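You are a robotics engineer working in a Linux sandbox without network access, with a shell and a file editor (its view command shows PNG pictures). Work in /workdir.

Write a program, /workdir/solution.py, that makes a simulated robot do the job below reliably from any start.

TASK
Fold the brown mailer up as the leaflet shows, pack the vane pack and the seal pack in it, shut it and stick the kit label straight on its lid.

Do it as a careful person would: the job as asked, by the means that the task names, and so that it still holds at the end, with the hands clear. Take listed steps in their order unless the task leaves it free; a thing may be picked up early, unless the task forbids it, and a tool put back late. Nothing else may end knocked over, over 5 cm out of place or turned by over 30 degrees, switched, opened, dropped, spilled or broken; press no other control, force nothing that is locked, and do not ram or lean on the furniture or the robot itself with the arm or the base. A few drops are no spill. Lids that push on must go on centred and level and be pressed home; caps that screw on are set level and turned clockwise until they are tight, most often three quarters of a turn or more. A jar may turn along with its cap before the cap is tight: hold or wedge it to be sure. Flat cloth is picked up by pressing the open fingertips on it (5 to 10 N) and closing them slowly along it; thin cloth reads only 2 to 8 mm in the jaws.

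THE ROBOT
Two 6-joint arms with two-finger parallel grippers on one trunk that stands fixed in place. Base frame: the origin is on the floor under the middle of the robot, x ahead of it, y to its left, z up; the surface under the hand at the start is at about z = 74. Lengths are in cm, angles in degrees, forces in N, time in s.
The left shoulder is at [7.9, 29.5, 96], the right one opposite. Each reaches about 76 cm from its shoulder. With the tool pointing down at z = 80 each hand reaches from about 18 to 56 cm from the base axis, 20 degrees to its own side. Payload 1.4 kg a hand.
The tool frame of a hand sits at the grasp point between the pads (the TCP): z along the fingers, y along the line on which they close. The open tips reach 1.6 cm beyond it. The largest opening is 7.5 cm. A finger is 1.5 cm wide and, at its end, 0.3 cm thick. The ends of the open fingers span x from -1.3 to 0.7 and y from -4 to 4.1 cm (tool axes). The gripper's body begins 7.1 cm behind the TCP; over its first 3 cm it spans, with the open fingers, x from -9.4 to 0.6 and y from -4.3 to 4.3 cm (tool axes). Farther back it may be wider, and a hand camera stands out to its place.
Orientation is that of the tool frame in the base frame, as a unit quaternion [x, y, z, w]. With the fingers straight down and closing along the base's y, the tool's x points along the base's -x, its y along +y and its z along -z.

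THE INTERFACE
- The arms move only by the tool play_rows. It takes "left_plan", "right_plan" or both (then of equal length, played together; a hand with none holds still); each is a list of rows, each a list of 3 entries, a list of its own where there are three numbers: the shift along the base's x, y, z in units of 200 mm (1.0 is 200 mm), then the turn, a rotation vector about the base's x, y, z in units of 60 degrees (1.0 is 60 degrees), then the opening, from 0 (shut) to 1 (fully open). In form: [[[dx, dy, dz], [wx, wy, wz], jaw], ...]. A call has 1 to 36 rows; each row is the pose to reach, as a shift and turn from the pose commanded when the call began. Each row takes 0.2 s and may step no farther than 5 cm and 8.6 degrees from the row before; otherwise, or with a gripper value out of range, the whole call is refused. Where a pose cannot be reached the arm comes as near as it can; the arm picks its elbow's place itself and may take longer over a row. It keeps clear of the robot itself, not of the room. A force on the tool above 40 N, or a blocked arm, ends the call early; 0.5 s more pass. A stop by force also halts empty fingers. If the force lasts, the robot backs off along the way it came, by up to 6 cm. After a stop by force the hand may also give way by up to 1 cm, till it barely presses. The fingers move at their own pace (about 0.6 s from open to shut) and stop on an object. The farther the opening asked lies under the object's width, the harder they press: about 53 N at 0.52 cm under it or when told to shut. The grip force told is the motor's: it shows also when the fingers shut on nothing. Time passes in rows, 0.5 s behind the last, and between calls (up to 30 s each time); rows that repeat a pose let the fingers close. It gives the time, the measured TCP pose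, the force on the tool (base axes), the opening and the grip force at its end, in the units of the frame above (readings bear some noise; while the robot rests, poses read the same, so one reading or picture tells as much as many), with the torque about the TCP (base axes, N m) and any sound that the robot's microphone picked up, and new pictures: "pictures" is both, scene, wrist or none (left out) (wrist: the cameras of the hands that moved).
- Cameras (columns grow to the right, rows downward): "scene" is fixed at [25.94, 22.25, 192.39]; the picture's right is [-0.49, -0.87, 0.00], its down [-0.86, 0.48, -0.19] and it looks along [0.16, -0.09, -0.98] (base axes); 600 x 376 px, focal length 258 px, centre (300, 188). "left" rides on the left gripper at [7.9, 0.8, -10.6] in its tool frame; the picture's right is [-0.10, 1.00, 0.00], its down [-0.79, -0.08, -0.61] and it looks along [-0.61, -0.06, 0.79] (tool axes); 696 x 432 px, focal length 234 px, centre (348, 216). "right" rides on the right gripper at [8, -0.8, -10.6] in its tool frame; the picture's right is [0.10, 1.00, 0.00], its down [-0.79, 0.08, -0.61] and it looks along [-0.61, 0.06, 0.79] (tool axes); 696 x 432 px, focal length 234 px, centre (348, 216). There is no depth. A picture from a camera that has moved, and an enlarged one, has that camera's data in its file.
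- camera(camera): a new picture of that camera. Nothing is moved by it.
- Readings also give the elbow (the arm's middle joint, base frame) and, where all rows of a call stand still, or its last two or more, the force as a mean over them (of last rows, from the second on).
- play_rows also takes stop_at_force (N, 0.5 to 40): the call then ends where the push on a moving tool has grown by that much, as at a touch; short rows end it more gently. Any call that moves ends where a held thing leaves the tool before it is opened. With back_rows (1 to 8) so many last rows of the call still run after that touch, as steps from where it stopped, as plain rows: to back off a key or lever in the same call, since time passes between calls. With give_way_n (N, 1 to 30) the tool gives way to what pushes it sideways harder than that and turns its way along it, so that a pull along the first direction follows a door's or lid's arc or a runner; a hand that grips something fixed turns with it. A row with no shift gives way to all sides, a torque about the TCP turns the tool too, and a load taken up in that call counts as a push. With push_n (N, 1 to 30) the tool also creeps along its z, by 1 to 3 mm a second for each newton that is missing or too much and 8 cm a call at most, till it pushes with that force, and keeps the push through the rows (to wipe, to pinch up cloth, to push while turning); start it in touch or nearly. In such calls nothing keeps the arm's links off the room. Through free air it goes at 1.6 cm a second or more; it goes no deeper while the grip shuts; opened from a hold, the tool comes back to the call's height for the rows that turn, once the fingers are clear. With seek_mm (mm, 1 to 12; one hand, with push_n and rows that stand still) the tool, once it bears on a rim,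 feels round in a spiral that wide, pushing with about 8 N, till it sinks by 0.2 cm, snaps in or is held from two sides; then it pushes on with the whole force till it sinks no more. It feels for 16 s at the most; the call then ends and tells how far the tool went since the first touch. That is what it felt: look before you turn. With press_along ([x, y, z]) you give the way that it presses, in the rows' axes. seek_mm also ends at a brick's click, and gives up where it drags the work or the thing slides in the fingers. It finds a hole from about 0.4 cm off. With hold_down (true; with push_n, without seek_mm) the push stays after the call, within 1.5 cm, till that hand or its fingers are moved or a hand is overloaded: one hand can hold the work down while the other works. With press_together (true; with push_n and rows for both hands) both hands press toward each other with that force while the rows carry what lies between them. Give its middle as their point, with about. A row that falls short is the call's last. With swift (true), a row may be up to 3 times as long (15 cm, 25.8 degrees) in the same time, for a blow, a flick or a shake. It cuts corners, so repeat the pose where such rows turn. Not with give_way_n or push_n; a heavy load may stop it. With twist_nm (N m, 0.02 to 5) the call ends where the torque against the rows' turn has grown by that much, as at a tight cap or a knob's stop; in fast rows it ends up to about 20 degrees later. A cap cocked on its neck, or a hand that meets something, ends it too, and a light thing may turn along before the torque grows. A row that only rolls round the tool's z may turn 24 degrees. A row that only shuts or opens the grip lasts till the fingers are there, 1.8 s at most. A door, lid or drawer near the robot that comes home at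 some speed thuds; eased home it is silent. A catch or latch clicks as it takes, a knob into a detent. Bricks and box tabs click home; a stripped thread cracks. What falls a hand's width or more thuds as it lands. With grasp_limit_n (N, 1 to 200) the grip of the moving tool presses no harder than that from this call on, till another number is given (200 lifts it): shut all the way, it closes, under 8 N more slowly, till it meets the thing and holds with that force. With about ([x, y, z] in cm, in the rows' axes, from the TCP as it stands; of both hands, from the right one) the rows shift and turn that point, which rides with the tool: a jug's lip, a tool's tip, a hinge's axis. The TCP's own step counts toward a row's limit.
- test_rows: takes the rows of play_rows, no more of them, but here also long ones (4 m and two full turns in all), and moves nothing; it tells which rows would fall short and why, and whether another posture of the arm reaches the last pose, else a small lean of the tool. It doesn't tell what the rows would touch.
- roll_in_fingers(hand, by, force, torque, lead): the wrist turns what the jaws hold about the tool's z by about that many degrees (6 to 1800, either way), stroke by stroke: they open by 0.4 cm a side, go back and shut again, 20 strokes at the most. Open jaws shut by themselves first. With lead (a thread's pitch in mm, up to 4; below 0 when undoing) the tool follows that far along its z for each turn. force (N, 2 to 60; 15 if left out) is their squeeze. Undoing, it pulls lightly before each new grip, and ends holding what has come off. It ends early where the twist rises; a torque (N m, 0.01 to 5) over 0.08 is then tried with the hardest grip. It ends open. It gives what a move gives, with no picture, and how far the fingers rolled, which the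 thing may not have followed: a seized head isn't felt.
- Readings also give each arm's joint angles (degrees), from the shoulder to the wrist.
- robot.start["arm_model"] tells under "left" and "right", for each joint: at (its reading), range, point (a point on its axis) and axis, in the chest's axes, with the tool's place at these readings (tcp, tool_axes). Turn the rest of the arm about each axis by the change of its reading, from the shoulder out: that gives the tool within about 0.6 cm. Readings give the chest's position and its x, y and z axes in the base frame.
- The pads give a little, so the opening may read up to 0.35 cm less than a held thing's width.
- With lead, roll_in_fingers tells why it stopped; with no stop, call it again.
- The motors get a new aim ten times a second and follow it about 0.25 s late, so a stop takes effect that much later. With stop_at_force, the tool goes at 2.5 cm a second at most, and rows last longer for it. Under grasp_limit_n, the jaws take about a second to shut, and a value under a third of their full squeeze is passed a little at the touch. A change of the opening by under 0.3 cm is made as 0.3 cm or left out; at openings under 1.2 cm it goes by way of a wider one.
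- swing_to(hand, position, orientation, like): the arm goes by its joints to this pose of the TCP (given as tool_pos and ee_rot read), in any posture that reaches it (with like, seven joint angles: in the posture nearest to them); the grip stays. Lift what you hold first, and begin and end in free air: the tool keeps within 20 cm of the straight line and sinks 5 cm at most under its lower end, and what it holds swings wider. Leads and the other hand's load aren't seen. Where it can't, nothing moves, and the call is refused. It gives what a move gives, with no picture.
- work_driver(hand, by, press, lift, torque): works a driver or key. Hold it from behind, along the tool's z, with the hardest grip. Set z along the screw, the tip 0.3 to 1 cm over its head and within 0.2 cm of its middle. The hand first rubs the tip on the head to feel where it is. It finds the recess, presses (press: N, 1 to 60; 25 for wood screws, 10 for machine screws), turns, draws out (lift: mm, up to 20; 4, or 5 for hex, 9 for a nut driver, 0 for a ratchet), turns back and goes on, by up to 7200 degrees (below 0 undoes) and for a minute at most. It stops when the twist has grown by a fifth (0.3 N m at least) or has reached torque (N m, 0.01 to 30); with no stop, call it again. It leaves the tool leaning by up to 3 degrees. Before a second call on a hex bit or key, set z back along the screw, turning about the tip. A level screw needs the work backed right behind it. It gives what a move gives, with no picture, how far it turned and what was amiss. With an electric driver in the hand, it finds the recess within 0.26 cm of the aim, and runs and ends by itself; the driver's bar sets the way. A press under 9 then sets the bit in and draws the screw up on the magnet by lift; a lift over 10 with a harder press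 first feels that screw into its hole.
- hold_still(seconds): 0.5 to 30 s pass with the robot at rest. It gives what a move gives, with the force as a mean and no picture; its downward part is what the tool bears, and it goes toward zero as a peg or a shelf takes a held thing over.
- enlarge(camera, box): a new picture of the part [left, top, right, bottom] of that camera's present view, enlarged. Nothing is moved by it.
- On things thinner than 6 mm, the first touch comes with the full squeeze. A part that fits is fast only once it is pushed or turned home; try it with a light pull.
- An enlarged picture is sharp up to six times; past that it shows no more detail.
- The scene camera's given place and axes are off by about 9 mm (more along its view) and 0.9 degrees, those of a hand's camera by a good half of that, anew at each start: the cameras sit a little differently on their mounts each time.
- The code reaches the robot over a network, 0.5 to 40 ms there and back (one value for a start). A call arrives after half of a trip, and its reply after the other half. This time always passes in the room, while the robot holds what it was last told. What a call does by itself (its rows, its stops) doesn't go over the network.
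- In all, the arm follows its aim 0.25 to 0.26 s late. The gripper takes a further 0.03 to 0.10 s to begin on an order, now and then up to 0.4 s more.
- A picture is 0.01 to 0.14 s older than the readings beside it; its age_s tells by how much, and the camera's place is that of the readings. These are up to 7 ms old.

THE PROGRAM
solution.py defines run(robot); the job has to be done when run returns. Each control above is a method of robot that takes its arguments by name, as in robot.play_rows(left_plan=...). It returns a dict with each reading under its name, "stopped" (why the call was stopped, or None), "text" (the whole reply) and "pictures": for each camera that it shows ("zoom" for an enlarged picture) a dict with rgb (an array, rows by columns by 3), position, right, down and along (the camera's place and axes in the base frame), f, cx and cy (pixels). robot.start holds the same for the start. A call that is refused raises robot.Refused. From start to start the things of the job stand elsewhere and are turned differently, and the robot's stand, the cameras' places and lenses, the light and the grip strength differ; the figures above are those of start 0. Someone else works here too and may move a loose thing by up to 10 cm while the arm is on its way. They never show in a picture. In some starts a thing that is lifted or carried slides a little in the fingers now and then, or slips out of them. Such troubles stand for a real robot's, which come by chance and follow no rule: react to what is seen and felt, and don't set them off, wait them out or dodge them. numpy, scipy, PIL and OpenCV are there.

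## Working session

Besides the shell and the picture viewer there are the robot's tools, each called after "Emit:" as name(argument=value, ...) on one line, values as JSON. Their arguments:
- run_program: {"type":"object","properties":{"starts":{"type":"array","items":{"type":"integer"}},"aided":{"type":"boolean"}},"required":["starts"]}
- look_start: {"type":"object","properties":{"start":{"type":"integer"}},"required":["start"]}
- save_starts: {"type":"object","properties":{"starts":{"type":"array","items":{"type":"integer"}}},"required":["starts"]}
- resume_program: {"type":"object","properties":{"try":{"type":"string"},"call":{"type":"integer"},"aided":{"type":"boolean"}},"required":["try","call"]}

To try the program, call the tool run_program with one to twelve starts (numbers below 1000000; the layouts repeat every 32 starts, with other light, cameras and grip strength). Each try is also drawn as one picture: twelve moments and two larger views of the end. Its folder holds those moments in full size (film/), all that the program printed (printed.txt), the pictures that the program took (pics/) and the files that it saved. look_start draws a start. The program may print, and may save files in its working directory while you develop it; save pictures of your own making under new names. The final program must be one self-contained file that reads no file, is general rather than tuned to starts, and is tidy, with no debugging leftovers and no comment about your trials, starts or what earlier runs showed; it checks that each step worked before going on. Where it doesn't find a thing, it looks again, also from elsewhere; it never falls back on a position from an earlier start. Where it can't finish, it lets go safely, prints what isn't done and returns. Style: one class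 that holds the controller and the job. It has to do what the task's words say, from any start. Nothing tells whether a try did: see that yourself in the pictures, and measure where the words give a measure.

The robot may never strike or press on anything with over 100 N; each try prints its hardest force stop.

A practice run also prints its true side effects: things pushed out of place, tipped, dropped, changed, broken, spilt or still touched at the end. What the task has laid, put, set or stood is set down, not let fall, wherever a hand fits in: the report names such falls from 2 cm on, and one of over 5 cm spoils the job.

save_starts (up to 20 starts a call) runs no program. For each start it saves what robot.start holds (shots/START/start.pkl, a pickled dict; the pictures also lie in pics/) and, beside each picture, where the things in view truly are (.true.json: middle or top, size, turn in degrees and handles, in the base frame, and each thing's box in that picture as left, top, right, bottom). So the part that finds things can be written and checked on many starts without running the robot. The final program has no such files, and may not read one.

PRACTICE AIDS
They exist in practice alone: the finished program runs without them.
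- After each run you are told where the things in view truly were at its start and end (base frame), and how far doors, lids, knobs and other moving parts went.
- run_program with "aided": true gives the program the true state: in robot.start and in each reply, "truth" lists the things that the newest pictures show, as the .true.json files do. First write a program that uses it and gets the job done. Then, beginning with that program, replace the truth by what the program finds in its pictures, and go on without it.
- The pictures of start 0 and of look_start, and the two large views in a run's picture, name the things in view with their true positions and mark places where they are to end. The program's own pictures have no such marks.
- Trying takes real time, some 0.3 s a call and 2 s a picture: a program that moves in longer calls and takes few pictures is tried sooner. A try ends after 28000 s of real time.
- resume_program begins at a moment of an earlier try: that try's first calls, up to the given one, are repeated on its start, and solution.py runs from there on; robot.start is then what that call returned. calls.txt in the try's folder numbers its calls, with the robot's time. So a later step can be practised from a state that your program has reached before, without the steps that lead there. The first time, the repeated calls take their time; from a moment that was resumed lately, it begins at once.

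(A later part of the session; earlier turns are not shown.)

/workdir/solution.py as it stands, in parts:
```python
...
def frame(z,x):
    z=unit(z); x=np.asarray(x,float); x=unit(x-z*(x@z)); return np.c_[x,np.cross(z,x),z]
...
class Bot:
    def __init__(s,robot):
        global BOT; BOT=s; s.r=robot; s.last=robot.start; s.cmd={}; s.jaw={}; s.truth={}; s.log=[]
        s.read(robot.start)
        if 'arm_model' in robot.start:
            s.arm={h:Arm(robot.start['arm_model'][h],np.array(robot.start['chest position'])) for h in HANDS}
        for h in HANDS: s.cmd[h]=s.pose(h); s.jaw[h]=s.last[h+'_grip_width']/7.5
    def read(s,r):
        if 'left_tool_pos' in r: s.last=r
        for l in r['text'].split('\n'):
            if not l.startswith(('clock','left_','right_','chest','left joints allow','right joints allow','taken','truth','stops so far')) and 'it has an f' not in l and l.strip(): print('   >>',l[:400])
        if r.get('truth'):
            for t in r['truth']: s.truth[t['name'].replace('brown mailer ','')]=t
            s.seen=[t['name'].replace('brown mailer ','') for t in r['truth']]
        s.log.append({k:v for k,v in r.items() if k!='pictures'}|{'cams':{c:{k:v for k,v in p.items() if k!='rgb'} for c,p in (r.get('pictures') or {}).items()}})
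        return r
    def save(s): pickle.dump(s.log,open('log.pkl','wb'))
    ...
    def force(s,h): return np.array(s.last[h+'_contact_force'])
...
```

```bash
mkdir -p /workdir/src; cd /workdir; cat > src/a_head.py <<'EOF'
"""Fold a roll-end mailer, pack two packs in it, shut it and label it, with two soft arms.

Lengths are in cm, angles in degrees and forces in N. Box axes: x along the front wall, y from the
front wall toward the lid, z up, with the origin on the table under the middle of the bottom.
"""
import heapq
from collections import namedtuple

import cv2
import numpy as np
from scipy.ndimage import map_coordinates
from scipy.spatial.transform import Rotation

TABLE = 74.0
CARD = 0.3
HANDS = ('left', 'right')
SIDE = {'left': 1, 'right': -1}
DOWN = np.diag([-1.0, 1.0, -1.0])
UP = np.array([0.0, 0.0, 1.0])

# The arm: links from the shoulder outward, joint limits and joint stiffness (N m / rad).
SHOULDER, UPPER_ARM, FOREARM = (2.0, 0, 0), (0, 0, 26.4), (-6.0, 0, 24.5)
WRIST, GRIPPER = (0, 0, 7.39), (4.39, 0, 16.63)
JOINT_LOW = np.array([-140, -88, 24, -88, -88, -118])
JOINT_HIGH = np.array([140, 118, 175, 88, 88, 118])
STIFFNESS = np.array([80.0, 80, 80, 12, 14, 10])
USUAL_POSTURE = np.array([0.0, 30, 100, 50, 0, 0])
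JAW_SPAN = 7.5
FINGER_END = 1.6

# A place for a hand: TCP, tool axes, opening (0 to 1) and the force that the fingertip exerts.
Pose = namedtuple('Pose', 'point axes jaw force')

# A panel of the flat blank: the panel it hangs on, a point of its crease, the direction from the
# crease to its free edge, and its outline.
Panel = namedtuple('Panel', 'parent crease outward outline')


def blank_panels():
    """The panels of the mailer, each after the one that it hangs on."""
    def both(half):
        return half + [(-x, y) for x, y in half[::-1]]

    panels = {
        'bottom': Panel(None, None, None, both([(9.8, -6.15), (9.8, 6.15)])),
        'front': Panel('bottom', (0, -6.15), (0, -1),
                       both([(0.4, -11.6), (1.1, -12.65), (9.5, -12.65), (9.5, -6.15)])),
        'back': Panel('bottom', (0, 6.15), (0, 1), both([(9.5, 6.15), (9.5, 12.65)])),
        'lid': Panel('back', (0, 12.65), (0, 1), both([(8.7, 12.65), (8.7, 24.6)])),
        'flap': Panel('lid', (0, 24.6), (0, 1), both([(8.2, 24.6), (8.2, 28.2), (7.55, 29.75), (6.0, 30.4)])),
    }
    ear = [(9.5, 6.4), (14.85, 6.4), (15.25, 6.85), (15.25, 10.85), (12.7, 12.2), (9.5, 12.4)]
    wing = [(8.7, 12.85), (9.9, 13.25), (11.4, 14.05), (12.8, 15.6), (14.25, 17.85), (14.25, 21.9), (8.7, 23.9)]
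    for side, sign in SIDE.items():
        for name, parent, outline in (
                ('front ear', 'front', [(x, -y) for x, y in ear]),
                ('back ear', 'back', ear),
                ('wing', 'lid', wing),
                ('outer', 'bottom', [(9.8, -6.27), (16.32, -6.27), (16.32, 6.27), (9.8, 6.27)]),
                ('top', side + ' outer', [(16.32, -5.87), (17, -5.87), (17, 5.87), (16.32, 5.87)]),
                ('inner', side + ' top', [(17, -5.85), (23.3, -5.55), (23.3, 5.55), (17, 5.85)])):
            outline = [(-sign * x, y) for x, y in outline]
            panels[f'{side} {name}'] = Panel(parent, (outline[0][0], 0), (-sign, 0), outline)
    return panels


PANELS = blank_panels()


def turn(x=0.0, y=0.0, z=0.0):
    """The rotation matrix of a rotation vector."""
    return cv2.Rodrigues(np.radians([x, y, z], dtype=float))[0]


def turn_of(matrix):
    """The rotation vector of a rotation matrix."""
    return np.degrees(Rotation.from_matrix(matrix).as_rotvec())


def wrap(angle, period=360):
    return (angle + period / 2) % period - period / 2


def heading(vector):
    return np.degrees(np.arctan2(vector[1], vector[0]))


def polar(angle, length=1.0):
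    return length * np.array([np.cos(np.radians(angle)), np.sin(np.radians(angle))])


def tool_axes(roll=0.0, lean=(0, 0)):
    """Fingers down and rolled about the vertical, then the hand's body leant toward (x, y)."""
    return turn(-lean[1], lean[0]) @ turn(z=roll) @ DOWN


class MailerJob:
    """The controller of the two arms, the vision, and the steps of the job."""

    def __init__(self, robot):
        self.robot = robot
        self.readings = robot.start
        chest = np.array(robot.start['chest position'], float)
        self.mount = {hand: chest + (6, 30 * SIDE[hand], 0) for hand in HANDS}
        # What is estimated from pictures: the box's (x, y, yaw), each crease's angle, the scene camera's
        # error, and for each arm its joint offsets, base shift and camera error.
        self.model = {name: np.zeros(1) for name in PANELS}
        self.model.update(box=np.zeros(3), scene=np.zeros(6), left=np.zeros(15), right=np.zeros(15))
        self.sent = {hand: self.read_pose(hand) for hand in HANDS}
        self.goal = {hand: Pose(*self.sent[hand], self.opening(hand) / JAW_SPAN, np.zeros(3)) for hand in HANDS}
        self.edges = self.edge_samples()
        self.table_tint = 1.0

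EOF
cat > src/b_motion.py <<'EOF'
    # ------------------------------------------------------------------ kinematics

    def forward(self, hand, joints):
        """The TCP and tool axes of a posture, and a point and the axis of each joint."""
        swivel = turn(z=joints[0])
        upper, fore, link = (swivel @ turn(y=pitch) for pitch in np.cumsum(joints[1:4]))
        shoulder = self.mount[hand] + swivel @ SHOULDER
        elbow = shoulder + upper @ UPPER_ARM
        wrist = elbow + fore @ FOREARM
        centre = wrist + link @ WRIST
        axes = link @ turn(x=joints[4]) @ turn(z=joints[5])
        pivots = np.array([self.mount[hand], shoulder, elbow, wrist, centre, centre])
        spindles = np.array([UP, swivel[:, 1], swivel[:, 1], swivel[:, 1], link[:, 0], axes[:, 2]])
        return centre + axes @ GRIPPER, axes, pivots, spindles

    def inverse(self, hand, point, axes):
        """The posture that puts the tool at a pose; the arm is stretched if that is too far."""
        centre = point - axes @ GRIPPER - self.mount[hand]
        swivel = heading(centre)
        local = turn(z=-swivel) @ axes
        pitch = heading((local[2, 2], local[0, 2])) % 360
        swing = -np.degrees(np.arcsin(np.clip(local[1, 2], -1, 1)))
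        roll = heading((turn(y=pitch) @ turn(x=swing)).T @ local[:, 0])
        wrist = np.array([centre[2], np.hypot(*centre[:2]) - SHOULDER[0]]) - polar(pitch, WRIST[2])
        upper, fore = np.linalg.norm(UPPER_ARM), np.linalg.norm(FOREARM)
        bend = np.degrees(np.arccos(np.clip((wrist @ wrist - upper ** 2 - fore ** 2) / (2 * upper * fore), -1, 1)))
        shoulder = heading(wrist) - heading(polar(bend, fore) + (upper, 0))
        elbow = bend - heading((FOREARM[2], FOREARM[0]))
        return np.array([swivel, shoulder, elbow, pitch - shoulder - elbow, swing, roll])

    def base_shift(self, hand):
        """The shift of an arm's base that goes with its estimated joint offsets."""
        offsets, shift = self.model[hand][:6], self.model[hand][6:9]
        return shift + self.forward(hand, USUAL_POSTURE)[0] - self.forward(hand, USUAL_POSTURE + offsets)[0]

    def true_pose(self, hand, point, axes):
        """Where the tool truly is when the motors read this pose."""
        point, axes = self.forward(hand, self.inverse(hand, point, axes) + self.model[hand][:6])[:2]
        return point + self.base_shift(hand), axes

    def posture(self, hand, pose):
        """The joint aims that put the tool truly at a pose while the fingertip exerts its force."""
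        joints = self.inverse(hand, pose.point - self.base_shift(hand), pose.axes)
        point, axes, pivots, spindles = self.forward(hand, joints)
        torques = np.cross(spindles, point + FINGER_END * axes[:, 2] - pivots) @ pose.force / 100
        return joints - self.model[hand][:6] + np.degrees(torques / STIFFNESS)

    def margin(self, hand, pose):
        """How many degrees the nearest joint stays off its limit at a pose; below 0 is out of reach."""
        joints = self.posture(hand, pose)
        return min((joints - JOINT_LOW).min(), (JOINT_HIGH - joints).min())

    # ------------------------------------------------------------------ readings and poses

    def read_pose(self, hand):
        return (np.array(self.readings[hand + '_tool_pos'], float),
                Rotation.from_quat(self.readings[hand + '_ee_rot']).as_matrix())

    def opening(self, hand):
        return self.readings[hand + '_grip_width']

    def fingertip(self, hand):
        """The true place of the point midway between the ends of the fingers."""
        point, axes = self.true_pose(hand, *self.read_pose(hand))
        return point + FINGER_END * axes[:, 2]

    def box_frame(self):
        x, y, yaw = self.model['box']
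        return np.array([x, y, TABLE]), turn(z=yaw)

    def in_box(self, point):
        origin, axes = self.box_frame()
        return (point - origin) @ axes

    @staticmethod
    def pose(tip, axes, jaw=0.0, force=(0, 0, 0), on=(0, 0)):
        """The pose that brings the point `on` (tool x, y) at the fingers' end to `tip`."""
        return Pose(np.asarray(tip, float) - axes @ (*on, FINGER_END), axes, jaw, np.asarray(force, float))

    def box_pose(self, tip, roll=0.0, lean=(0, 0), jaw=0.0, force=(0, 0, 0), on=(0, 0)):
        """A pose given in the box's axes."""
        origin, axes = self.box_frame()
        return self.pose(origin + axes @ tip, axes @ tool_axes(roll, lean), jaw, axes @ force, on)

    @staticmethod
    def shifted(pose, shift):
        """The pose moved by a shift, and exerting no force."""
        return pose._replace(point=pose.point + shift, force=np.zeros(3))

    # ------------------------------------------------------------------ motion

    def move(self, step=3.0, dwell=0, **paths):
        """Lead one or both hands along straight lines through lists of poses, `step` cm a row at most."""
        paths = {hand: [path] if isinstance(path, Pose) else path for hand, path in paths.items()}
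        rows = {hand: [self.goal[hand]] for hand in paths}
        for index in range(max(map(len, paths.values()))):
            legs = {hand: (rows[hand][-1], path[min(index, len(path) - 1)]) for hand, path in paths.items()}
            swings = {hand: turn_of(end.axes @ start.axes.T) for hand, (start, end) in legs.items()}
            count = max(max(np.linalg.norm(end.point - start.point) / step,
                            np.linalg.norm(swings[hand]) / min(7.0, 3 + 3 * step),
                            np.linalg.norm(end.force - start.force) / (3 + 4 * step),
                            1) for hand, (start, end) in legs.items())
            for share in np.linspace(0, 1, int(np.ceil(count - 1e-6)) + 1)[1:]:
                for hand, (start, end) in legs.items():
                    rows[hand].append(Pose(start.point + share * (end.point - start.point),
                                           turn(*share * swings[hand]) @ start.axes,
                                           start.jaw + share * (end.jaw - start.jaw),
                                           start.force + share * (end.force - start.force)))
        self.play({hand: poses[1:] + poses[-1:] * dwell for hand, poses in rows.items()})

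    def play(self, rows):
        """Send true poses to the motors, in as many calls as they need."""
        aims = {}
        for hand, poses in rows.items():
            aims[hand] = [(*self.forward(hand, np.clip(self.posture(hand, pose), JOINT_LOW, JOINT_HIGH))[:2],
                           pose.jaw) for pose in poses]
        aims = self.spaced(aims)
        while aims[hand]:
            plans = {hand: [[((point - self.sent[hand][0]) / 20).tolist(),
                             (turn_of(axes @ self.sent[hand][1].T) / 60).tolist(), float(np.clip(jaw, 0, 1))]
                            for point, axes, jaw in aims[hand][:36]] for hand in aims}
            count = min(next((index for index, row in enumerate(plan) if np.linalg.norm(row[1]) > 2.7), len(plan))
                        for plan in plans.values())
            self.readings = self.robot.play_rows(**{hand + '_plan': plan[:count] for hand, plan in plans.items()})
            if self.readings['stopped'] or 'out of reach' in self.readings['text']:
                self.stand_where_stopped()
                raise RuntimeError(f'a move was cut short ({self.readings["stopped"] or "out of reach"})')
            for hand in aims:
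                self.sent[hand] = aims[hand][count - 1][:2]
                aims[hand] = aims[hand][count:]
        self.goal.update({hand: poses[-1] for hand, poses in rows.items()})

    def spaced(self, aims):
        """The same aims, with rows put in wherever one would step too far."""
        rows = {hand: [(*self.sent[hand], self.goal[hand].jaw)] for hand in aims}
        for ends in zip(*aims.values()):
            legs = [(rows[hand][-1], end, turn_of(end[1] @ rows[hand][-1][1].T)) for hand, end in zip(aims, ends)]
            count = 1 + int(max(max(np.linalg.norm(end[0] - start[0]) / 4.8, np.linalg.norm(swing) / 8.3)
                                for start, end, swing in legs))
            for share in np.arange(1, count + 1) / count:
                for hand, (start, end, swing) in zip(aims, legs):
                    rows[hand].append((start[0] + share * (end[0] - start[0]),
                                       turn(*share * swing) @ start[1], end[2]))
        return {hand: poses[1:] for hand, poses in rows.items()}

    def stand_where_stopped(self):
        """After a stop the robot takes the measured poses as the commanded ones; so does the program."""
        for hand in HANDS:
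            self.sent[hand] = self.read_pose(hand)
            self.goal[hand] = Pose(*self.true_pose(hand, *self.sent[hand]), self.goal[hand].jaw, np.zeros(3))

    def travel(self, height=12.0, **ends):
        """Lift the hands to a height over the table, carry them over and lower them to poses in free air."""
        paths = {}
        for hand, end in ends.items():
            start = self.goal[hand]
            start, over = (self.shifted(pose, UP * max(0, TABLE + height - pose.point[2])) for pose in (start, end))
            first, last = self.posture(hand, start), self.posture(hand, over)
            paths[hand] = [start]
            for share in np.arange(1, 6) / 6:
                axes = self.true_pose(hand, *self.forward(hand, first + share * (last - first))[:2])[1]
                paths[hand].append(Pose(start.point + share * (over.point - start.point), axes,
                                        start.jaw + share * (end.jaw - start.jaw), np.zeros(3)))
            paths[hand] += [over, end]
        self.move(step=4.0, **paths)

    def park(self, *hands, height=14.0):
        """Take the hands out of the scene camera's view of the work."""
        self.travel(height, **{hand: self.pose((27, 44 * SIDE[hand], TABLE + 24), DOWN, self.goal[hand].jaw)
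                               for hand in hands or HANDS})

EOF
cat > src/c_vision.py <<'EOF'
    # ------------------------------------------------------------------ cameras

    def picture(self, camera, around=None, width=60.0):
        """A new picture; with `around`, an enlarged one that spans `width` cm about that point."""
        self.readings = self.robot.camera(camera=camera)
        picture = self.prepared(camera, self.readings['pictures'][camera])
        if around is None:
            return picture
        size = np.array(picture['rgb'].shape[1::-1])
        (middle,), (depth,) = self.project(picture, [around])
        half = size / 2 * np.clip(picture['f'] * width / depth / size[1], 1 / 6, 1)
        middle = np.clip(middle, half, size - half)
        reply = self.robot.enlarge(camera=camera, box=[int(round(v)) for v in (*middle - half, *middle + half)])
        return self.prepared(camera, reply['pictures']['zoom'])

    def prepared(self, camera, picture):
        """The picture with what the fits need: its source, the hand's reading, and how brown it is."""
        colour = cv2.GaussianBlur(picture['rgb'].astype(np.float32), (0, 0), 0.8)
        return dict(picture, camera=camera, colour=colour, light=colour.mean(2),
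                    brown=colour[..., 0] - self.table_tint * colour[..., 2],
                    hand=self.read_pose(camera) if camera in HANDS else None)

    def camera_pose(self, picture):
        """The corrected place and axes (right, down, along) of the camera that took a picture."""
        place = np.array(picture['position'], float)
        axes = np.column_stack([picture['right'], picture['down'], picture['along']])
        error = self.model[picture['camera']][-6:]
        if picture['hand']:
            read_point, read_axes = picture['hand']
            point, true_axes = self.true_pose(picture['camera'], read_point, read_axes)
            place, axes = point + true_axes @ read_axes.T @ (place - read_point), true_axes @ read_axes.T @ axes
        return place + axes @ error[:3], axes @ turn(*error[3:])

    def project(self, picture, points, camera=None):
        """The pixels and depths of points."""
        place, axes = camera or self.camera_pose(picture)
        local = (np.asarray(points, float) - place) @ axes
        depth = local[..., 2]
        return local[..., :2] / np.maximum(depth, 0.5)[..., None] * picture['f'] + (picture['cx'], picture['cy']), depth

    @staticmethod
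    def sample(image, pixels):
        return map_coordinates(image, [pixels[..., 1] - 0.5, pixels[..., 0] - 0.5], order=1, mode='nearest')

    def top_view(self, picture, corner, size, scale, height=0.0):
        """The picture laid on a level plane: rows run along x and columns along y, `scale` to the cm."""
        x, y = np.meshgrid(*(corner[i] + np.arange(int(size[i] * scale)) / scale for i in (0, 1)), indexing='ij')
        pixels, depth = self.project(picture, np.stack([x, y, np.full_like(x, TABLE + height)], -1))
        pixels = np.where(depth[..., None] > 1, pixels - 0.5, -9).astype(np.float32)
        return cv2.remap(picture['colour'], pixels[..., 0], pixels[..., 1], cv2.INTER_LINEAR)

    # ------------------------------------------------------------------ the model of the mailer

    @staticmethod
    def edge_samples():
        """Points along the edges of all panels, with the edges' directions and the panels' numbers."""
        points, directions, owners = [], [], []
        for number, panel in enumerate(PANELS.values()):
            corners = np.array([(x, y, 0.0) for x, y in panel.outline])
            for start, end in zip(corners, np.roll(corners, -1, 0)):
                length = np.linalg.norm(end - start)
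                for along in np.arange(0.4, length - 0.3, 0.6):
                    points.append(start + (end - start) * along / length)
                    directions.append((end - start) / length)
                    owners.append(number)
        return np.array(points), np.array(directions), np.array(owners)

    def panel_frames(self):
        """For each panel the rotation and the shift that take it from the flat blank to its place."""
        frames = {}
        for name, panel in PANELS.items():
            if panel.parent is None:
                frames[name] = self.box_frame()[::-1]
                continue
            axes, shift = frames[panel.parent]
            fold = turn(*self.model[name][0] * np.array([panel.outward[1], -panel.outward[0], 0]))
            crease = np.array([*panel.crease, CARD / 2])
            frames[name] = axes @ fold, shift + axes @ (crease - fold @ crease)
        return np.array([frame[0] for frame in frames.values()]), np.array([frame[1] for frame in frames.values()])

    @staticmethod
    def placed(frames, points, owners):
        return np.einsum('nij,nj->ni', frames[0][owners], points) + frames[1][owners]

    def faces(self):
        """The corners of both faces of each panel, in the base frame."""
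        return [np.array([(x, y, z) for x, y in panel.outline]) @ axes.T + shift
                for panel, axes, shift in zip(PANELS.values(), *self.panel_frames()) for z in (0, CARD)]

    def silhouette(self, picture):
        """The part of a picture that the model covers."""
        camera = self.camera_pose(picture)
        mask = np.zeros(picture['light'].shape, np.uint8)
        for corners in self.faces():
            rim = np.concatenate([np.linspace(a, b, 8) for a, b in zip(corners, np.roll(corners, -1, 0))])
            pixels, depth = self.project(picture, rim, camera)
            if (depth > 1).sum() > 2:
                cv2.fillPoly(mask, [np.round((pixels[depth > 1] - 0.5) * 8).astype(np.int32)], 1, shift=3)
        return mask

    def outline_matches(self, picture, reach):
        """Points of the model's silhouette, each with the nearest edge from brown to not brown within `reach` cm."""
        points, directions, owners = self.edges
        frames, camera, mask = self.panel_frames(), self.camera_pose(picture), self.silhouette(picture)
        under, over, ahead = (self.project(picture, self.placed(frames, points + shift, owners), camera)
                              for shift in (0, CARD * UP, 0.05 * directions))
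        normal = (ahead[0] - under[0])[:, ::-1] * (1, -1)
        normal /= np.linalg.norm(normal, axis=1, keepdims=True) + 1e-9
        middle, thick = (under[0] + over[0]) / 2, ((over[0] - under[0]) * normal).sum(1)
        probe = normal * (2.5 + np.abs(thick) / 2)[:, None]
        outward = self.sample(mask, middle - probe).astype(int) - self.sample(mask, middle + probe)
        size = np.array(mask.shape[::-1])
        keep = (outward != 0) & (under[1] > 2) & (middle > 4).all(1) & (middle < size - 4).all(1)
        upper = (thick * outward > 0)[keep, None]
        normal, depth = (normal * outward[:, None])[keep], under[1][keep]
        pixels = np.where(upper, over[0][keep], under[0][keep])
        scale = picture['f'] / depth
        steps = np.linspace(-1, 1, 41) * np.clip(reach * scale, 2.5, 60)[:, None]
        line = pixels[:, None] + steps[..., None] * normal[:, None]
        gap = normal[:, None] * np.maximum(1.5, steps[:, -1:] / 12)[..., None]
        inside, outside = self.sample(picture['brown'], line - gap), self.sample(picture['brown'], line + gap)
        light = self.sample(picture['light'], line + 2 * gap)
        drop = (inside - outside) * (outside < 0.6 * inside) * (light > 0.3 * np.median(picture['light']))
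        best = (drop * (1 - 0.4 * np.linspace(-1, 1, 41) ** 2)).argmax(1)
        peak = drop[np.arange(len(best)), best]
        weight = np.maximum(drop - 0.6 * peak[:, None], 0) * (np.abs(np.arange(41) - best[:, None]) < 12) + 1e-9
        offset = (weight * steps).sum(1) / weight.sum(1)
        found = peak > 9
        return dict(points=(points[keep] + upper * CARD * UP)[found], owners=owners[keep][found],
                    seen=(pixels + offset[:, None] * normal)[found], normal=normal[found], scale=scale[found])

    def fit(self, pictures, free, reaches=(1.5, 0.8, 0.4)):
        """Adjust the parts of the model named in `free`, each with its spread, to the outlines in the pictures.

        Returns the number of matched outline points of each panel that end within 2 mm.
        """
        spread = np.concatenate([np.broadcast_to(value, self.model[name].shape) for name, value in free.items()])
        prior = np.concatenate([self.model[name] for name in free])
        cuts = np.cumsum([len(self.model[name]) for name in free])[:-1]

        def misses(change):
            self.model.update(zip(free, np.split(prior + change * spread, cuts)))
            frames = self.panel_frames()
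            return np.concatenate([
                ((self.project(picture, self.placed(frames, match['points'], match['owners']))[0] - match['seen'])
                 * match['normal']).sum(1) / match['scale'] for picture, match in zip(pictures, matches)])

        change = np.zeros(len(prior))
        for reach in reaches:
            matches = [self.outline_matches(picture, reach) for picture in pictures]
            miss = misses(change)
            slopes = np.column_stack([misses(change + nudge) - miss for nudge in 1e-3 * np.eye(len(prior))]) / 1e-3
            step = np.zeros(len(prior))
            for tolerance in reach * np.array([0.6, 0.4, 0.3, 0.2, 0.2, 0.2]):
                weight = (1 + ((miss + slopes @ step) / tolerance) ** 2) ** -1.5 / (0.25 + 0.3 * reach) ** 2
                step = -np.linalg.solve(slopes.T @ (slopes * weight[:, None]) + np.eye(len(prior)),
                                        slopes.T @ (weight * miss) + change)
            change += step
            miss = misses(change)
        owners = np.concatenate([match['owners'] for match in matches])
        return dict(zip(PANELS, np.bincount(owners[np.abs(miss) < 0.2], minlength=len(PANELS))))

    def search_box(self, picture, yaws):
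        """Put the model, folded as it is, where it covers the brown of a scene picture best; return the share."""
        corner, size = np.array([-10, -70]), (110, 140)
        view = self.top_view(picture, corner, size, 1)
        light = view.mean(2)
        brown = view[..., 0] - self.table_tint * view[..., 2] > 0.16 * light + 3
        votes = np.where(brown, 1, -1.0 * (light > 0.5 * np.median(light))).astype(np.float32)
        camera, (x, y, _) = self.camera_pose(picture)[0], self.model['box']
        results = []
        for yaw in yaws:
            self.model['box'] = np.array([x, y, yaw])
            mask = np.zeros((73, 73), np.uint8)
            for corners in self.faces():
                shadow = camera + (corners - camera) * (camera[2] - TABLE) / (camera[2] - corners[:, 2:])
                cv2.fillPoly(mask, [np.round((shadow[:, 1::-1] - (y, x) + 36) * 8).astype(np.int32)], 1, shift=3)
            template = 2.0 * mask - cv2.dilate(mask, np.ones((5, 5), np.uint8))
            scores = cv2.matchTemplate(np.pad(votes, 36), template.astype(np.float32), cv2.TM_CCORR)
            best = np.unravel_index(scores.argmax(), scores.shape)
            results.append((scores.max() / np.abs(template).sum(), *(corner + best), yaw))
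        share, *box = max(results)
        self.model['box'] = np.array(box, float)
        return share

    def find_blank(self):
        """Find the flat blank in a scene picture, and return that picture."""
        picture = self.picture('scene')
        view = self.top_view(picture, (24, -50), (44, 110), 1).reshape(-1, 3)
        view = view[view.mean(1) > np.median(view.mean(1))]
        self.table_tint = float(np.median(view[:, 0] / view[:, 2]))
        self.model['box'] = np.array([40.0, 0, 0])
        if self.search_box(self.prepared('scene', picture), range(-180, 180, 4)) < 0.45:
            raise RuntimeError('the blank is not in view')
        picture = self.picture('scene', self.box_frame()[0] + self.box_frame()[1] @ (0, 7, 0), 62)
        self.fit([picture], {'box': (3, 3, 5)}, (2.5, 1.2, 0.6))
        return picture

    def calibrate(self):
        """Estimate the errors of both arms and all cameras from pictures of the blank."""
        arm = np.r_[1, 1.5, 2, 4, 2, 2, [0.7] * 3, [0.4] * 3, [0.4] * 3]
        free = {'box': 3, 'scene': np.r_[0.6, 0.6, 1.0, [0.6] * 3], 'left': arm, 'right': arm}
        pictures = [self.find_blank()]
        middle = self.box_frame()[0] + self.box_frame()[1] @ (0, 5, 0)
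        x, y = np.clip(middle[:2], (34, -6), (40, 6))
        for ahead, aside, height, roll, lean in ((-6, 17, 24, -25, (0, 0)), (-3, 13, 14, -85, (0, 0)),
                                                 (0, 12, 13, 0, (0, 40)), (4, 13, 13, -20, (-30, 10)),
                                                 (-2, 13, 14, 45, (0, 0)), (0, 22, 13, -60, (10, -15))):
            self.travel(**{hand: self.pose((x + ahead, y + side * aside, TABLE + height),
                                           tool_axes(side * roll, (lean[0], side * lean[1])), 1.0)
                           for hand, side in SIDE.items()})
            pictures += [self.picture(hand) for hand in HANDS]
            if len(pictures) == 3:
                self.fit(pictures, free, (5, 4, 3, 2, 1, 0.5))
        return self.fit(pictures, free, (2, 1.2, 0.8, 0.5, 0.3))

EOF
cat > src/harness.py <<'EOF'

# ---- development harness
import sys,pickle,base64,traceback,time
from PIL import Image
np.set_printoptions(precision=2,suppress=True,linewidth=200)
class Proxy:
    def __init__(s,r):
        s._r=r; s.start=r.start; s.Refused=r.Refused; s.n=0; s.truth={}; s.log=[]; s.note(r.start)
    def note(s,r):
        for l in r['text'].split('\n'):
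            if not l.startswith(('clock','left_','right_','chest','left joints allow','right joints allow','taken','truth','stops so far')) and 'it has an f' not in l and l.strip(): print('   >>',l[:300])
        if r.get('truth'):
            s.seen=[t['name'].replace('brown mailer ','') for t in r['truth']]
            s.truth.update(zip(s.seen,r['truth']))
    def __getattr__(s,k):
        f=getattr(s._r,k)
        def g(**a):
            r=f(**a); s.n+=1; s.note(r); return r
        return g
TN={'front':'front wall','back':'back wall','lid':'lid','flap':'tuck flap'}
for _s in HANDS:
    TN.update({_s+' front ear':_s+' front ear',_s+' back ear':_s+' back ear',_s+' wing':_s+' lid wing',_s+' outer':_s+' outer wall',_s+' top':_s+' wall top',_s+' inner':_s+' inner wall'})
def short(n): return n if ' ' not in n else ''.join(w[0] for w in n.split())
def angles(j,names=None):
    r=j.robot
    if not r.truth: return ''
    t=r.truth['brown mailer']
    return ' '.join(f"{short(n)}={r.truth[TN[n]]['now']:.0f}"+('' if TN[n] in r.seen else '?') for n in (names or TN) if TN[n] in r.truth and (names or abs(r.truth[TN[n]]['now'])>1))+f" box {t['centre'][:2]} {t['yaw']} tilt {t['tilt']}"
def show(j,tag='',hands=(),cam='scene',names=None):
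    if cam: j.readings=j.robot.camera(camera=cam)
    print(f"{j.readings['clock']:.0f} #{j.robot.n} {tag}",angles(j,names),*[f"{h[0]} {j.in_box(j.fingertip(h))} want {j.in_box(j.goal[h].point+1.6*j.goal[h].axes[:,2])} F {np.array(j.readings[h+'_contact_force'])@j.box_frame()[1]} w {j.opening(h)}" for h in hands])
def overlay(j,pic,name):
    o=pic['rgb'].copy()
    for c in j.faces()[1::2]:
        rim=np.concatenate([np.linspace(a,b,8) for a,b in zip(c,np.roll(c,-1,0))]); u,d=j.project(pic,rim)
        if (d>1).sum()>1: cv2.polylines(o,[np.round((u[d>1]-.5)*8).astype(np.int32)],True,(255,0,0),1,cv2.LINE_AA,3)
    Image.fromarray(o).save(name)
def checkpoint(j,name):
    j.readings=j.robot.hold_still(seconds=0.5)
    st={k:v for k,v in j.__dict__.items() if k not in('robot','readings','edges') and not callable(v)}
    st['goal']={h:tuple(p) for h,p in st['goal'].items()}
    pickle.dump((st,j.robot.n,j.robot.truth),open(f'ck_{name}.pkl','wb')); print(f'CHECKPOINT {name} call {j.robot.n} clock {j.readings["clock"]}')
def run(robot):
    sys.stdout=open('out.txt','w',buffering=1); t0=time.time()
    p=Proxy(robot); j=MailerJob(p)
    if STATE:
        st,p.n,tr=pickle.loads(base64.b64decode(STATE)); p.truth=tr|p.truth; p.seen=[]; j.__dict__.update(st); j.goal={h:Pose(*v) for h,v in j.goal.items()}
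    try: experiment(j)
    except Exception: print(traceback.format_exc()[-900:])
    print('real',round(time.time()-t0),'cpu',round(time.process_time()))
EOF
cat > mk.py <<'EOF'
import sys,glob,base64,pickle
s=''.join(open(f).read() for f in sorted(glob.glob('src/[a-y]_*.py')))
open('dev/job.py','w').write(s)
if len(sys.argv)==1: s+=open('src/z_run.py').read()
else:
    st=''
    if len(sys.argv)>2:
        f=glob.glob(f'runs/{int(sys.argv[2]):03d}_*/ck_{sys.argv[3]}.pkl')[0]; b=open(f,'rb').read(); st=base64.b64encode(b).decode(); print('resume',f.split('/')[1],'call',pickle.loads(b)[1])
    s+=open('src/harness.py').read()+f'STATE={st!r}\n'+open('dev/'+sys.argv[1]+'.py').read()
compile(s,'s','exec'); open('solution.py','w').write(s)
EOF
cat > o.sh <<'EOF'
#!/bin/bash
for R in $(ls -d /workdir/runs/* | tail -${1:-1}); do echo "== $(basename $R)"; cat $R/out.txt | cut -c1-${2:-220}; done
EOF
chmod +x o.sh
cat > dev/x1.py <<'EOF'
def experiment(j):
    j.park()
    f=j.fit; keep=[]
    def fit(p,*a): keep[:]=p; return f(p,*a)
    j.fit=fit
    print(sum(j.calibrate().values()))
    pickle.dump([{k:v for k,v in p.items() if k not in('colour','light','brown')} for p in keep],open('cal.pkl','wb'))
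    for k in('box','scene','left','right'): print(k,j.model[k])
    print(angles(j),j.table_tint)
    checkpoint(j,'cal')
    o=j.box_frame()[0]
    for h,s in SIDE.items():
        j.park(HANDS[s>0])
        out=[]
        for roll,lean in ((0,(-10,10*s)),(-80*s,(-10,10*s)),(0,(0,35*s)),(0,(-30,10*s))):
            R=tool_axes(roll,lean); p=o+[-2,3*s,.3]
            j.travel(4,**{h:j.pose(p+UP*1.5,R)})
            j.move(step=.5,**{h:j.pose(p-UP*.3,R,force=(0,0,-4))})
            out.append(j.fingertip(h)-p)
        print(h,*out)
EOF
python mk.py x1
```

```text
(no output)
```

Emit:
run_program(starts=[9], aided=true)

```text
start 9: the program ran to its end; ended at 7 s after 6 calls; force stops 0; side effects: none; picture: runs/025_start9/film.png
truly, at the start (base frame, cm): brown mailer middle [45.4, 6.8, 74.1], turned -4.0 degrees; vane pack middle [38.3, 47.9, 74.9], turned -159.0 degrees; brown mailer inside top [45.5, 7.2, 74.3], turned -4.0 degrees; seal pack middle [53.5, 42.7, 74.8], turned 60.0 degrees; kit label middle [63.0, -16.5, 81.5], turned -86.0 degrees; brown mailer left front ear middle [32.5, -1.5, 74.1], turned to -0.0 degrees (shut 90.0, open 0.0); brown mailer left wall top middle [28.8, 8.1, 74.1], turned to 0.0 degrees (shut 90.0, open 0.0); brown mailer left inner wall middle [25.3, 8.3, 74.1], turned to -0.0 degrees (shut 90.0, open 0.0); brown mailer left outer wall middle [32.4, 7.8, 74.1], turned to -0.0 degrees (shut 90.0, open 0.0); brown mailer front wall middle [44.7, -2.5, 74.1], turned to 0.0 degrees (shut 90.0, open 0.0); brown mailer left back ear middle [33.9, 17.0, 74.1], turned to 0.0 degrees (shut 90.0, open 0.0); brown mailer back wall middle [46.1, 16.2, 74.1], turned to -0.0 degrees (shut 90.0, open 0.0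); brown mailer left lid wing middle [35.7, 26.3, 74.1], turned to 0.0 degrees (shut 90.0, open 0.0); brown mailer right front ear middle [57.0, -3.3, 74.1], turned to -0.0 degrees (shut 90.0, open 0.0); brown mailer right outer wall middle [58.5, 5.9, 74.1], turned to 0.0 degrees (shut 90.0, open 0.0); brown mailer tuck flap middle [47.5, 34.3, 74.1], turned to -0.0 degrees (shut 90.0, open 0.0)
truly, at the end (base frame, cm): brown mailer middle [45.4, 6.8, 74.1], turned -4.0 degrees; vane pack middle [38.3, 47.9, 74.9], turned -159.0 degrees; brown mailer inside top [45.5, 7.2, 74.3], turned -4.0 degrees; seal pack middle [53.5, 42.7, 74.8], turned 60.0 degrees; kit label middle [63.0, -16.5, 81.5], turned -86.0 degrees; brown mailer left lid wing middle [35.7, 26.3, 74.1], turned to 0.0 degrees (shut 90.0, open 0.0); brown mailer left back ear middle [33.9, 17.0, 74.1], turned to 0.0 degrees (shut 90.0, open 0.0); brown mailer left front ear middle [32.5, -1.5, 74.1], turned to -0.0 degrees (shut 90.0, open 0.0); brown mailer lid middle [46.8, 25.4, 74.1], turned to -0.0 degrees (shut 90.0, open 0.0); brown mailer front wall middle [44.7, -2.5, 74.1], turned to 0.0 degrees (shut 90.0, open 0.0); brown mailer back wall middle [46.1, 16.2, 74.1], turned to -0.0 degrees (shut 90.0, open 0.0); brown mailer left outer wall middle [32.4, 7.8, 74.1], turned to -0.0 degrees (shut 90.0, open 0.0); brown mailer left wall top middle [28.8, 8.1, 74.1], turned to 0.0 degrees (shut 90.0, open 0.0); brown mailer left inner wall middle [25.3, 8.3, 74.1], turned to -0.0 degrees (shut 90.0, open 0.0); brown mailer tuck flap middle [47.5, 34.3, 74.1], turned to -0.0 degrees (shut 90.0, open 0.0); brown mailer right lid wing middle [57.9, 24.7, 74.1], turned to 0.0 degrees (shut 90.0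, open 0.0)
truly, parts that move: brown mailer left front ear turns from 90 (shut) to 0 (open) degrees: -0 at the start, -0 to -0 on the way, -0 at the end; brown mailer left wall top turns from 90 (shut) to 0 (open) degrees: 0 at the start, 0 to 0 on the way, 0 at the end; brown mailer left inner wall turns from 90 (shut) to 0 (open) degrees: -0 at the start, -0 to -0 on the way, -0 at the end; brown mailer left outer wall turns from 90 (shut) to 0 (open) degrees: -0 at the start, -0 to -0 on the way, -0 at the end; brown mailer front wall turns from 90 (shut) to 0 (open) degrees: 0 at the start, 0 to 0 on the way, 0 at the end; brown mailer left back ear turns from 90 (shut) to 0 (open) degrees: 0 at the start, 0 to 0 on the way, 0 at the end; brown mailer back wall turns from 90 (shut) to 0 (open) degrees: -0 at the start, -0 to -0 on the way, -0 at the end; brown mailer left lid wing turns from 90 (shut) to 0 (open) degrees: 0 at the start, 0 to 0 on the way, 0 at the end
```

```bash
cd /workdir; ./o.sh
```

```text
== 025_start9
Traceback (most recent call last):
  File "solution.py", line 548, in run
    try: experiment(j)
         ~~~~~~~~~~^^^
  File "solution.py", line 557, in experiment
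    print(sum(j.calibrate().values()))
              ~~~~~~~~~~~^^
  File "solution.py", line 496, in calibrate
    pictures += [self.picture(hand) for hand in HANDS]
                 ~~~~~~~~~~~~^^^^^^
  File "solution.py", line 290, in picture
    picture = self.prepared(camera, self.readings['pictures'][camera])
  File "solution.py", line 305, in prepared
    hand=self.read_pose(camera) if camera in HANDS else None)
         ~~~~~~~~~~~~~~^^^^^^^^
  File "solution.py", line 169, in read_pose
    return (np.array(self.readings[hand + '_tool_pos'], float),
                     ~~~~~~~~~~~~~^^^^^^^^^^^^^^^^^^^^
KeyError: 'left_tool_pos'

real 6 cpu 1
```

```bash
cd /workdir && ls && wc -l src/* dev/x1.py && cat mk.py && cat src/a_head.py
```

```text
dev
dump.py
geo.py
m.png
mk.py
mk.sh
mont.py
o.sh
pics
runs
shots
solution.py
src
start0
  113 src/a_head.py
  171 src/b_motion.py
  216 src/c_vision.py
   50 src/harness.py
   20 dev/x1.py
  570 total
import sys,glob,base64,pickle
s=''.join(open(f).read() for f in sorted(glob.glob('src/[a-y]_*.py')))
open('dev/job.py','w').write(s)
if len(sys.argv)==1: s+=open('src/z_run.py').read()
else:
    st=''
    if len(sys.argv)>2:
        f=glob.glob(f'runs/{int(sys.argv[2]):03d}_*/ck_{sys.argv[3]}.pkl')[0]; b=open(f,'rb').read(); st=base64.b64encode(b).decode(); print('resume',f.split('/')[1],'call',pickle.loads(b)[1])
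    s+=open('src/harness.py').read()+f'STATE={st!r}\n'+open('dev/'+sys.argv[1]+'.py').read()
compile(s,'s','exec'); open('solution.py','w').write(s)
"""Fold a roll-end mailer, pack two packs in it, shut it and label it, with two soft arms.

Lengths are in cm, angles in degrees and forces in N. Box axes: x along the front wall, y from the
front wall toward the lid, z up, with the origin on the table under the middle of the bottom.
"""
import heapq
from collections import namedtuple

import cv2
import numpy as np
from scipy.ndimage import map_coordinates
from scipy.spatial.transform import Rotation

TABLE = 74.0
CARD = 0.3
HANDS = ('left', 'right')
SIDE = {'left': 1, 'right': -1}
DOWN = np.diag([-1.0, 1.0, -1.0])
UP = np.array([0.0, 0.0, 1.0])

# The arm: links from the shoulder outward, joint limits and joint stiffness (N m / rad).
SHOULDER, UPPER_ARM, FOREARM = (2.0, 0, 0), (0, 0, 26.4), (-6.0, 0, 24.5)
WRIST, GRIPPER = (0, 0, 7.39), (4.39, 0, 16.63)
JOINT_LOW = np.array([-140, -88, 24, -88, -88, -118])
JOINT_HIGH = np.array([140, 118, 175, 88, 88, 118])
STIFFNESS = np.array([80.0, 80, 80, 12, 14, 10])
USUAL_POSTURE = np.array([0.0, 30, 100, 50, 0, 0])
JAW_SPAN = 7.5
FINGER_END = 1.6

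# A place for a hand: TCP, tool axes, opening (0 to 1) and the force that the fingertip exerts.
Pose = namedtuple('Pose', 'point axes jaw force')

# A panel of the flat blank: the panel it hangs on, a point of its crease, the direction from the
# crease to its free edge, and its outline.
Panel = namedtuple('Panel', 'parent crease outward outline')


def blank_panels():
    """The panels of the mailer, each after the one that it hangs on."""
    def both(half):
        return half + [(-x, y) for x, y in half[::-1]]

    panels = {
        'bottom': Panel(None, None, None, both([(9.8, -6.15), (9.8, 6.15)])),
        'front': Panel('bottom', (0, -6.15), (0, -1),
                       both([(0.4, -11.6), (1.1, -12.65), (9.5, -12.65), (9.5, -6.15)])),
        'back': Panel('bottom', (0, 6.15), (0, 1), both([(9.5, 6.15), (9.5, 12.65)])),
        'lid': Panel('back', (0, 12.65), (0, 1), both([(8.7, 12.65), (8.7, 24.6)])),
        'flap': Panel('lid', (0, 24.6), (0, 1), both([(8.2, 24.6), (8.2, 28.2), (7.55, 29.75), (6.0, 30.4)])),
    }
    ear = [(9.5, 6.4), (14.85, 6.4), (15.25, 6.85), (15.25, 10.85), (12.7, 12.2), (9.5, 12.4)]
    wing = [(8.7, 12.85), (9.9, 13.25), (11.4, 14.05), (12.8, 15.6), (14.25, 17.85), (14.25, 21.9), (8.7, 23.9)]
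    for side, sign in SIDE.items():
        for name, parent, outline in (
                ('front ear', 'front', [(x, -y) for x, y in ear]),
                ('back ear', 'back', ear),
                ('wing', 'lid', wing),
                ('outer', 'bottom', [(9.8, -6.27), (16.32, -6.27), (16.32, 6.27), (9.8, 6.27)]),
                ('top', side + ' outer', [(16.32, -5.87), (17, -5.87), (17, 5.87), (16.32, 5.87)]),
                ('inner', side + ' top', [(17, -5.85), (23.3, -5.55), (23.3, 5.55), (17, 5.85)])):
            outline = [(-sign * x, y) for x, y in outline]
            panels[f'{side} {name}'] = Panel(parent, (outline[0][0], 0), (-sign, 0), outline)
    return panels


PANELS = blank_panels()


def turn(x=0.0, y=0.0, z=0.0):
    """The rotation matrix of a rotation vector."""
    return cv2.Rodrigues(np.radians([x, y, z], dtype=float))[0]


def turn_of(matrix):
    """The rotation vector of a rotation matrix."""
    return np.degrees(Rotation.from_matrix(matrix).as_rotvec())


def wrap(angle, period=360):
    return (angle + period / 2) % period - period / 2


def heading(vector):
    return np.degrees(np.arctan2(vector[1], vector[0]))


def polar(angle, length=1.0):
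    return length * np.array([np.cos(np.radians(angle)), np.sin(np.radians(angle))])


def tool_axes(roll=0.0, lean=(0, 0)):
    """Fingers down and rolled about the vertical, then the hand's body leant toward (x, y)."""
    return turn(-lean[1], lean[0]) @ turn(z=roll) @ DOWN


class MailerJob:
    """The controller of the two arms, the vision, and the steps of the job."""

    def __init__(self, robot):
        self.robot = robot
        self.readings = robot.start
        chest = np.array(robot.start['chest position'], float)
        self.mount = {hand: chest + (6, 30 * SIDE[hand], 0) for hand in HANDS}
        # What is estimated from pictures: the box's (x, y, yaw), each crease's angle, the scene camera's
        # error, and for each arm its joint offsets, base shift and camera error.
        self.model = {name: np.zeros(1) for name in PANELS}
        self.model.update(box=np.zeros(3), scene=np.zeros(6), left=np.zeros(15), right=np.zeros(15))
        self.sent = {hand: self.read_pose(hand) for hand in HANDS}
        self.goal = {hand: Pose(*self.sent[hand], self.opening(hand) / JAW_SPAN, np.zeros(3)) for hand in HANDS}
        self.edges = self.edge_samples()
        self.table_tint = 1.0
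```

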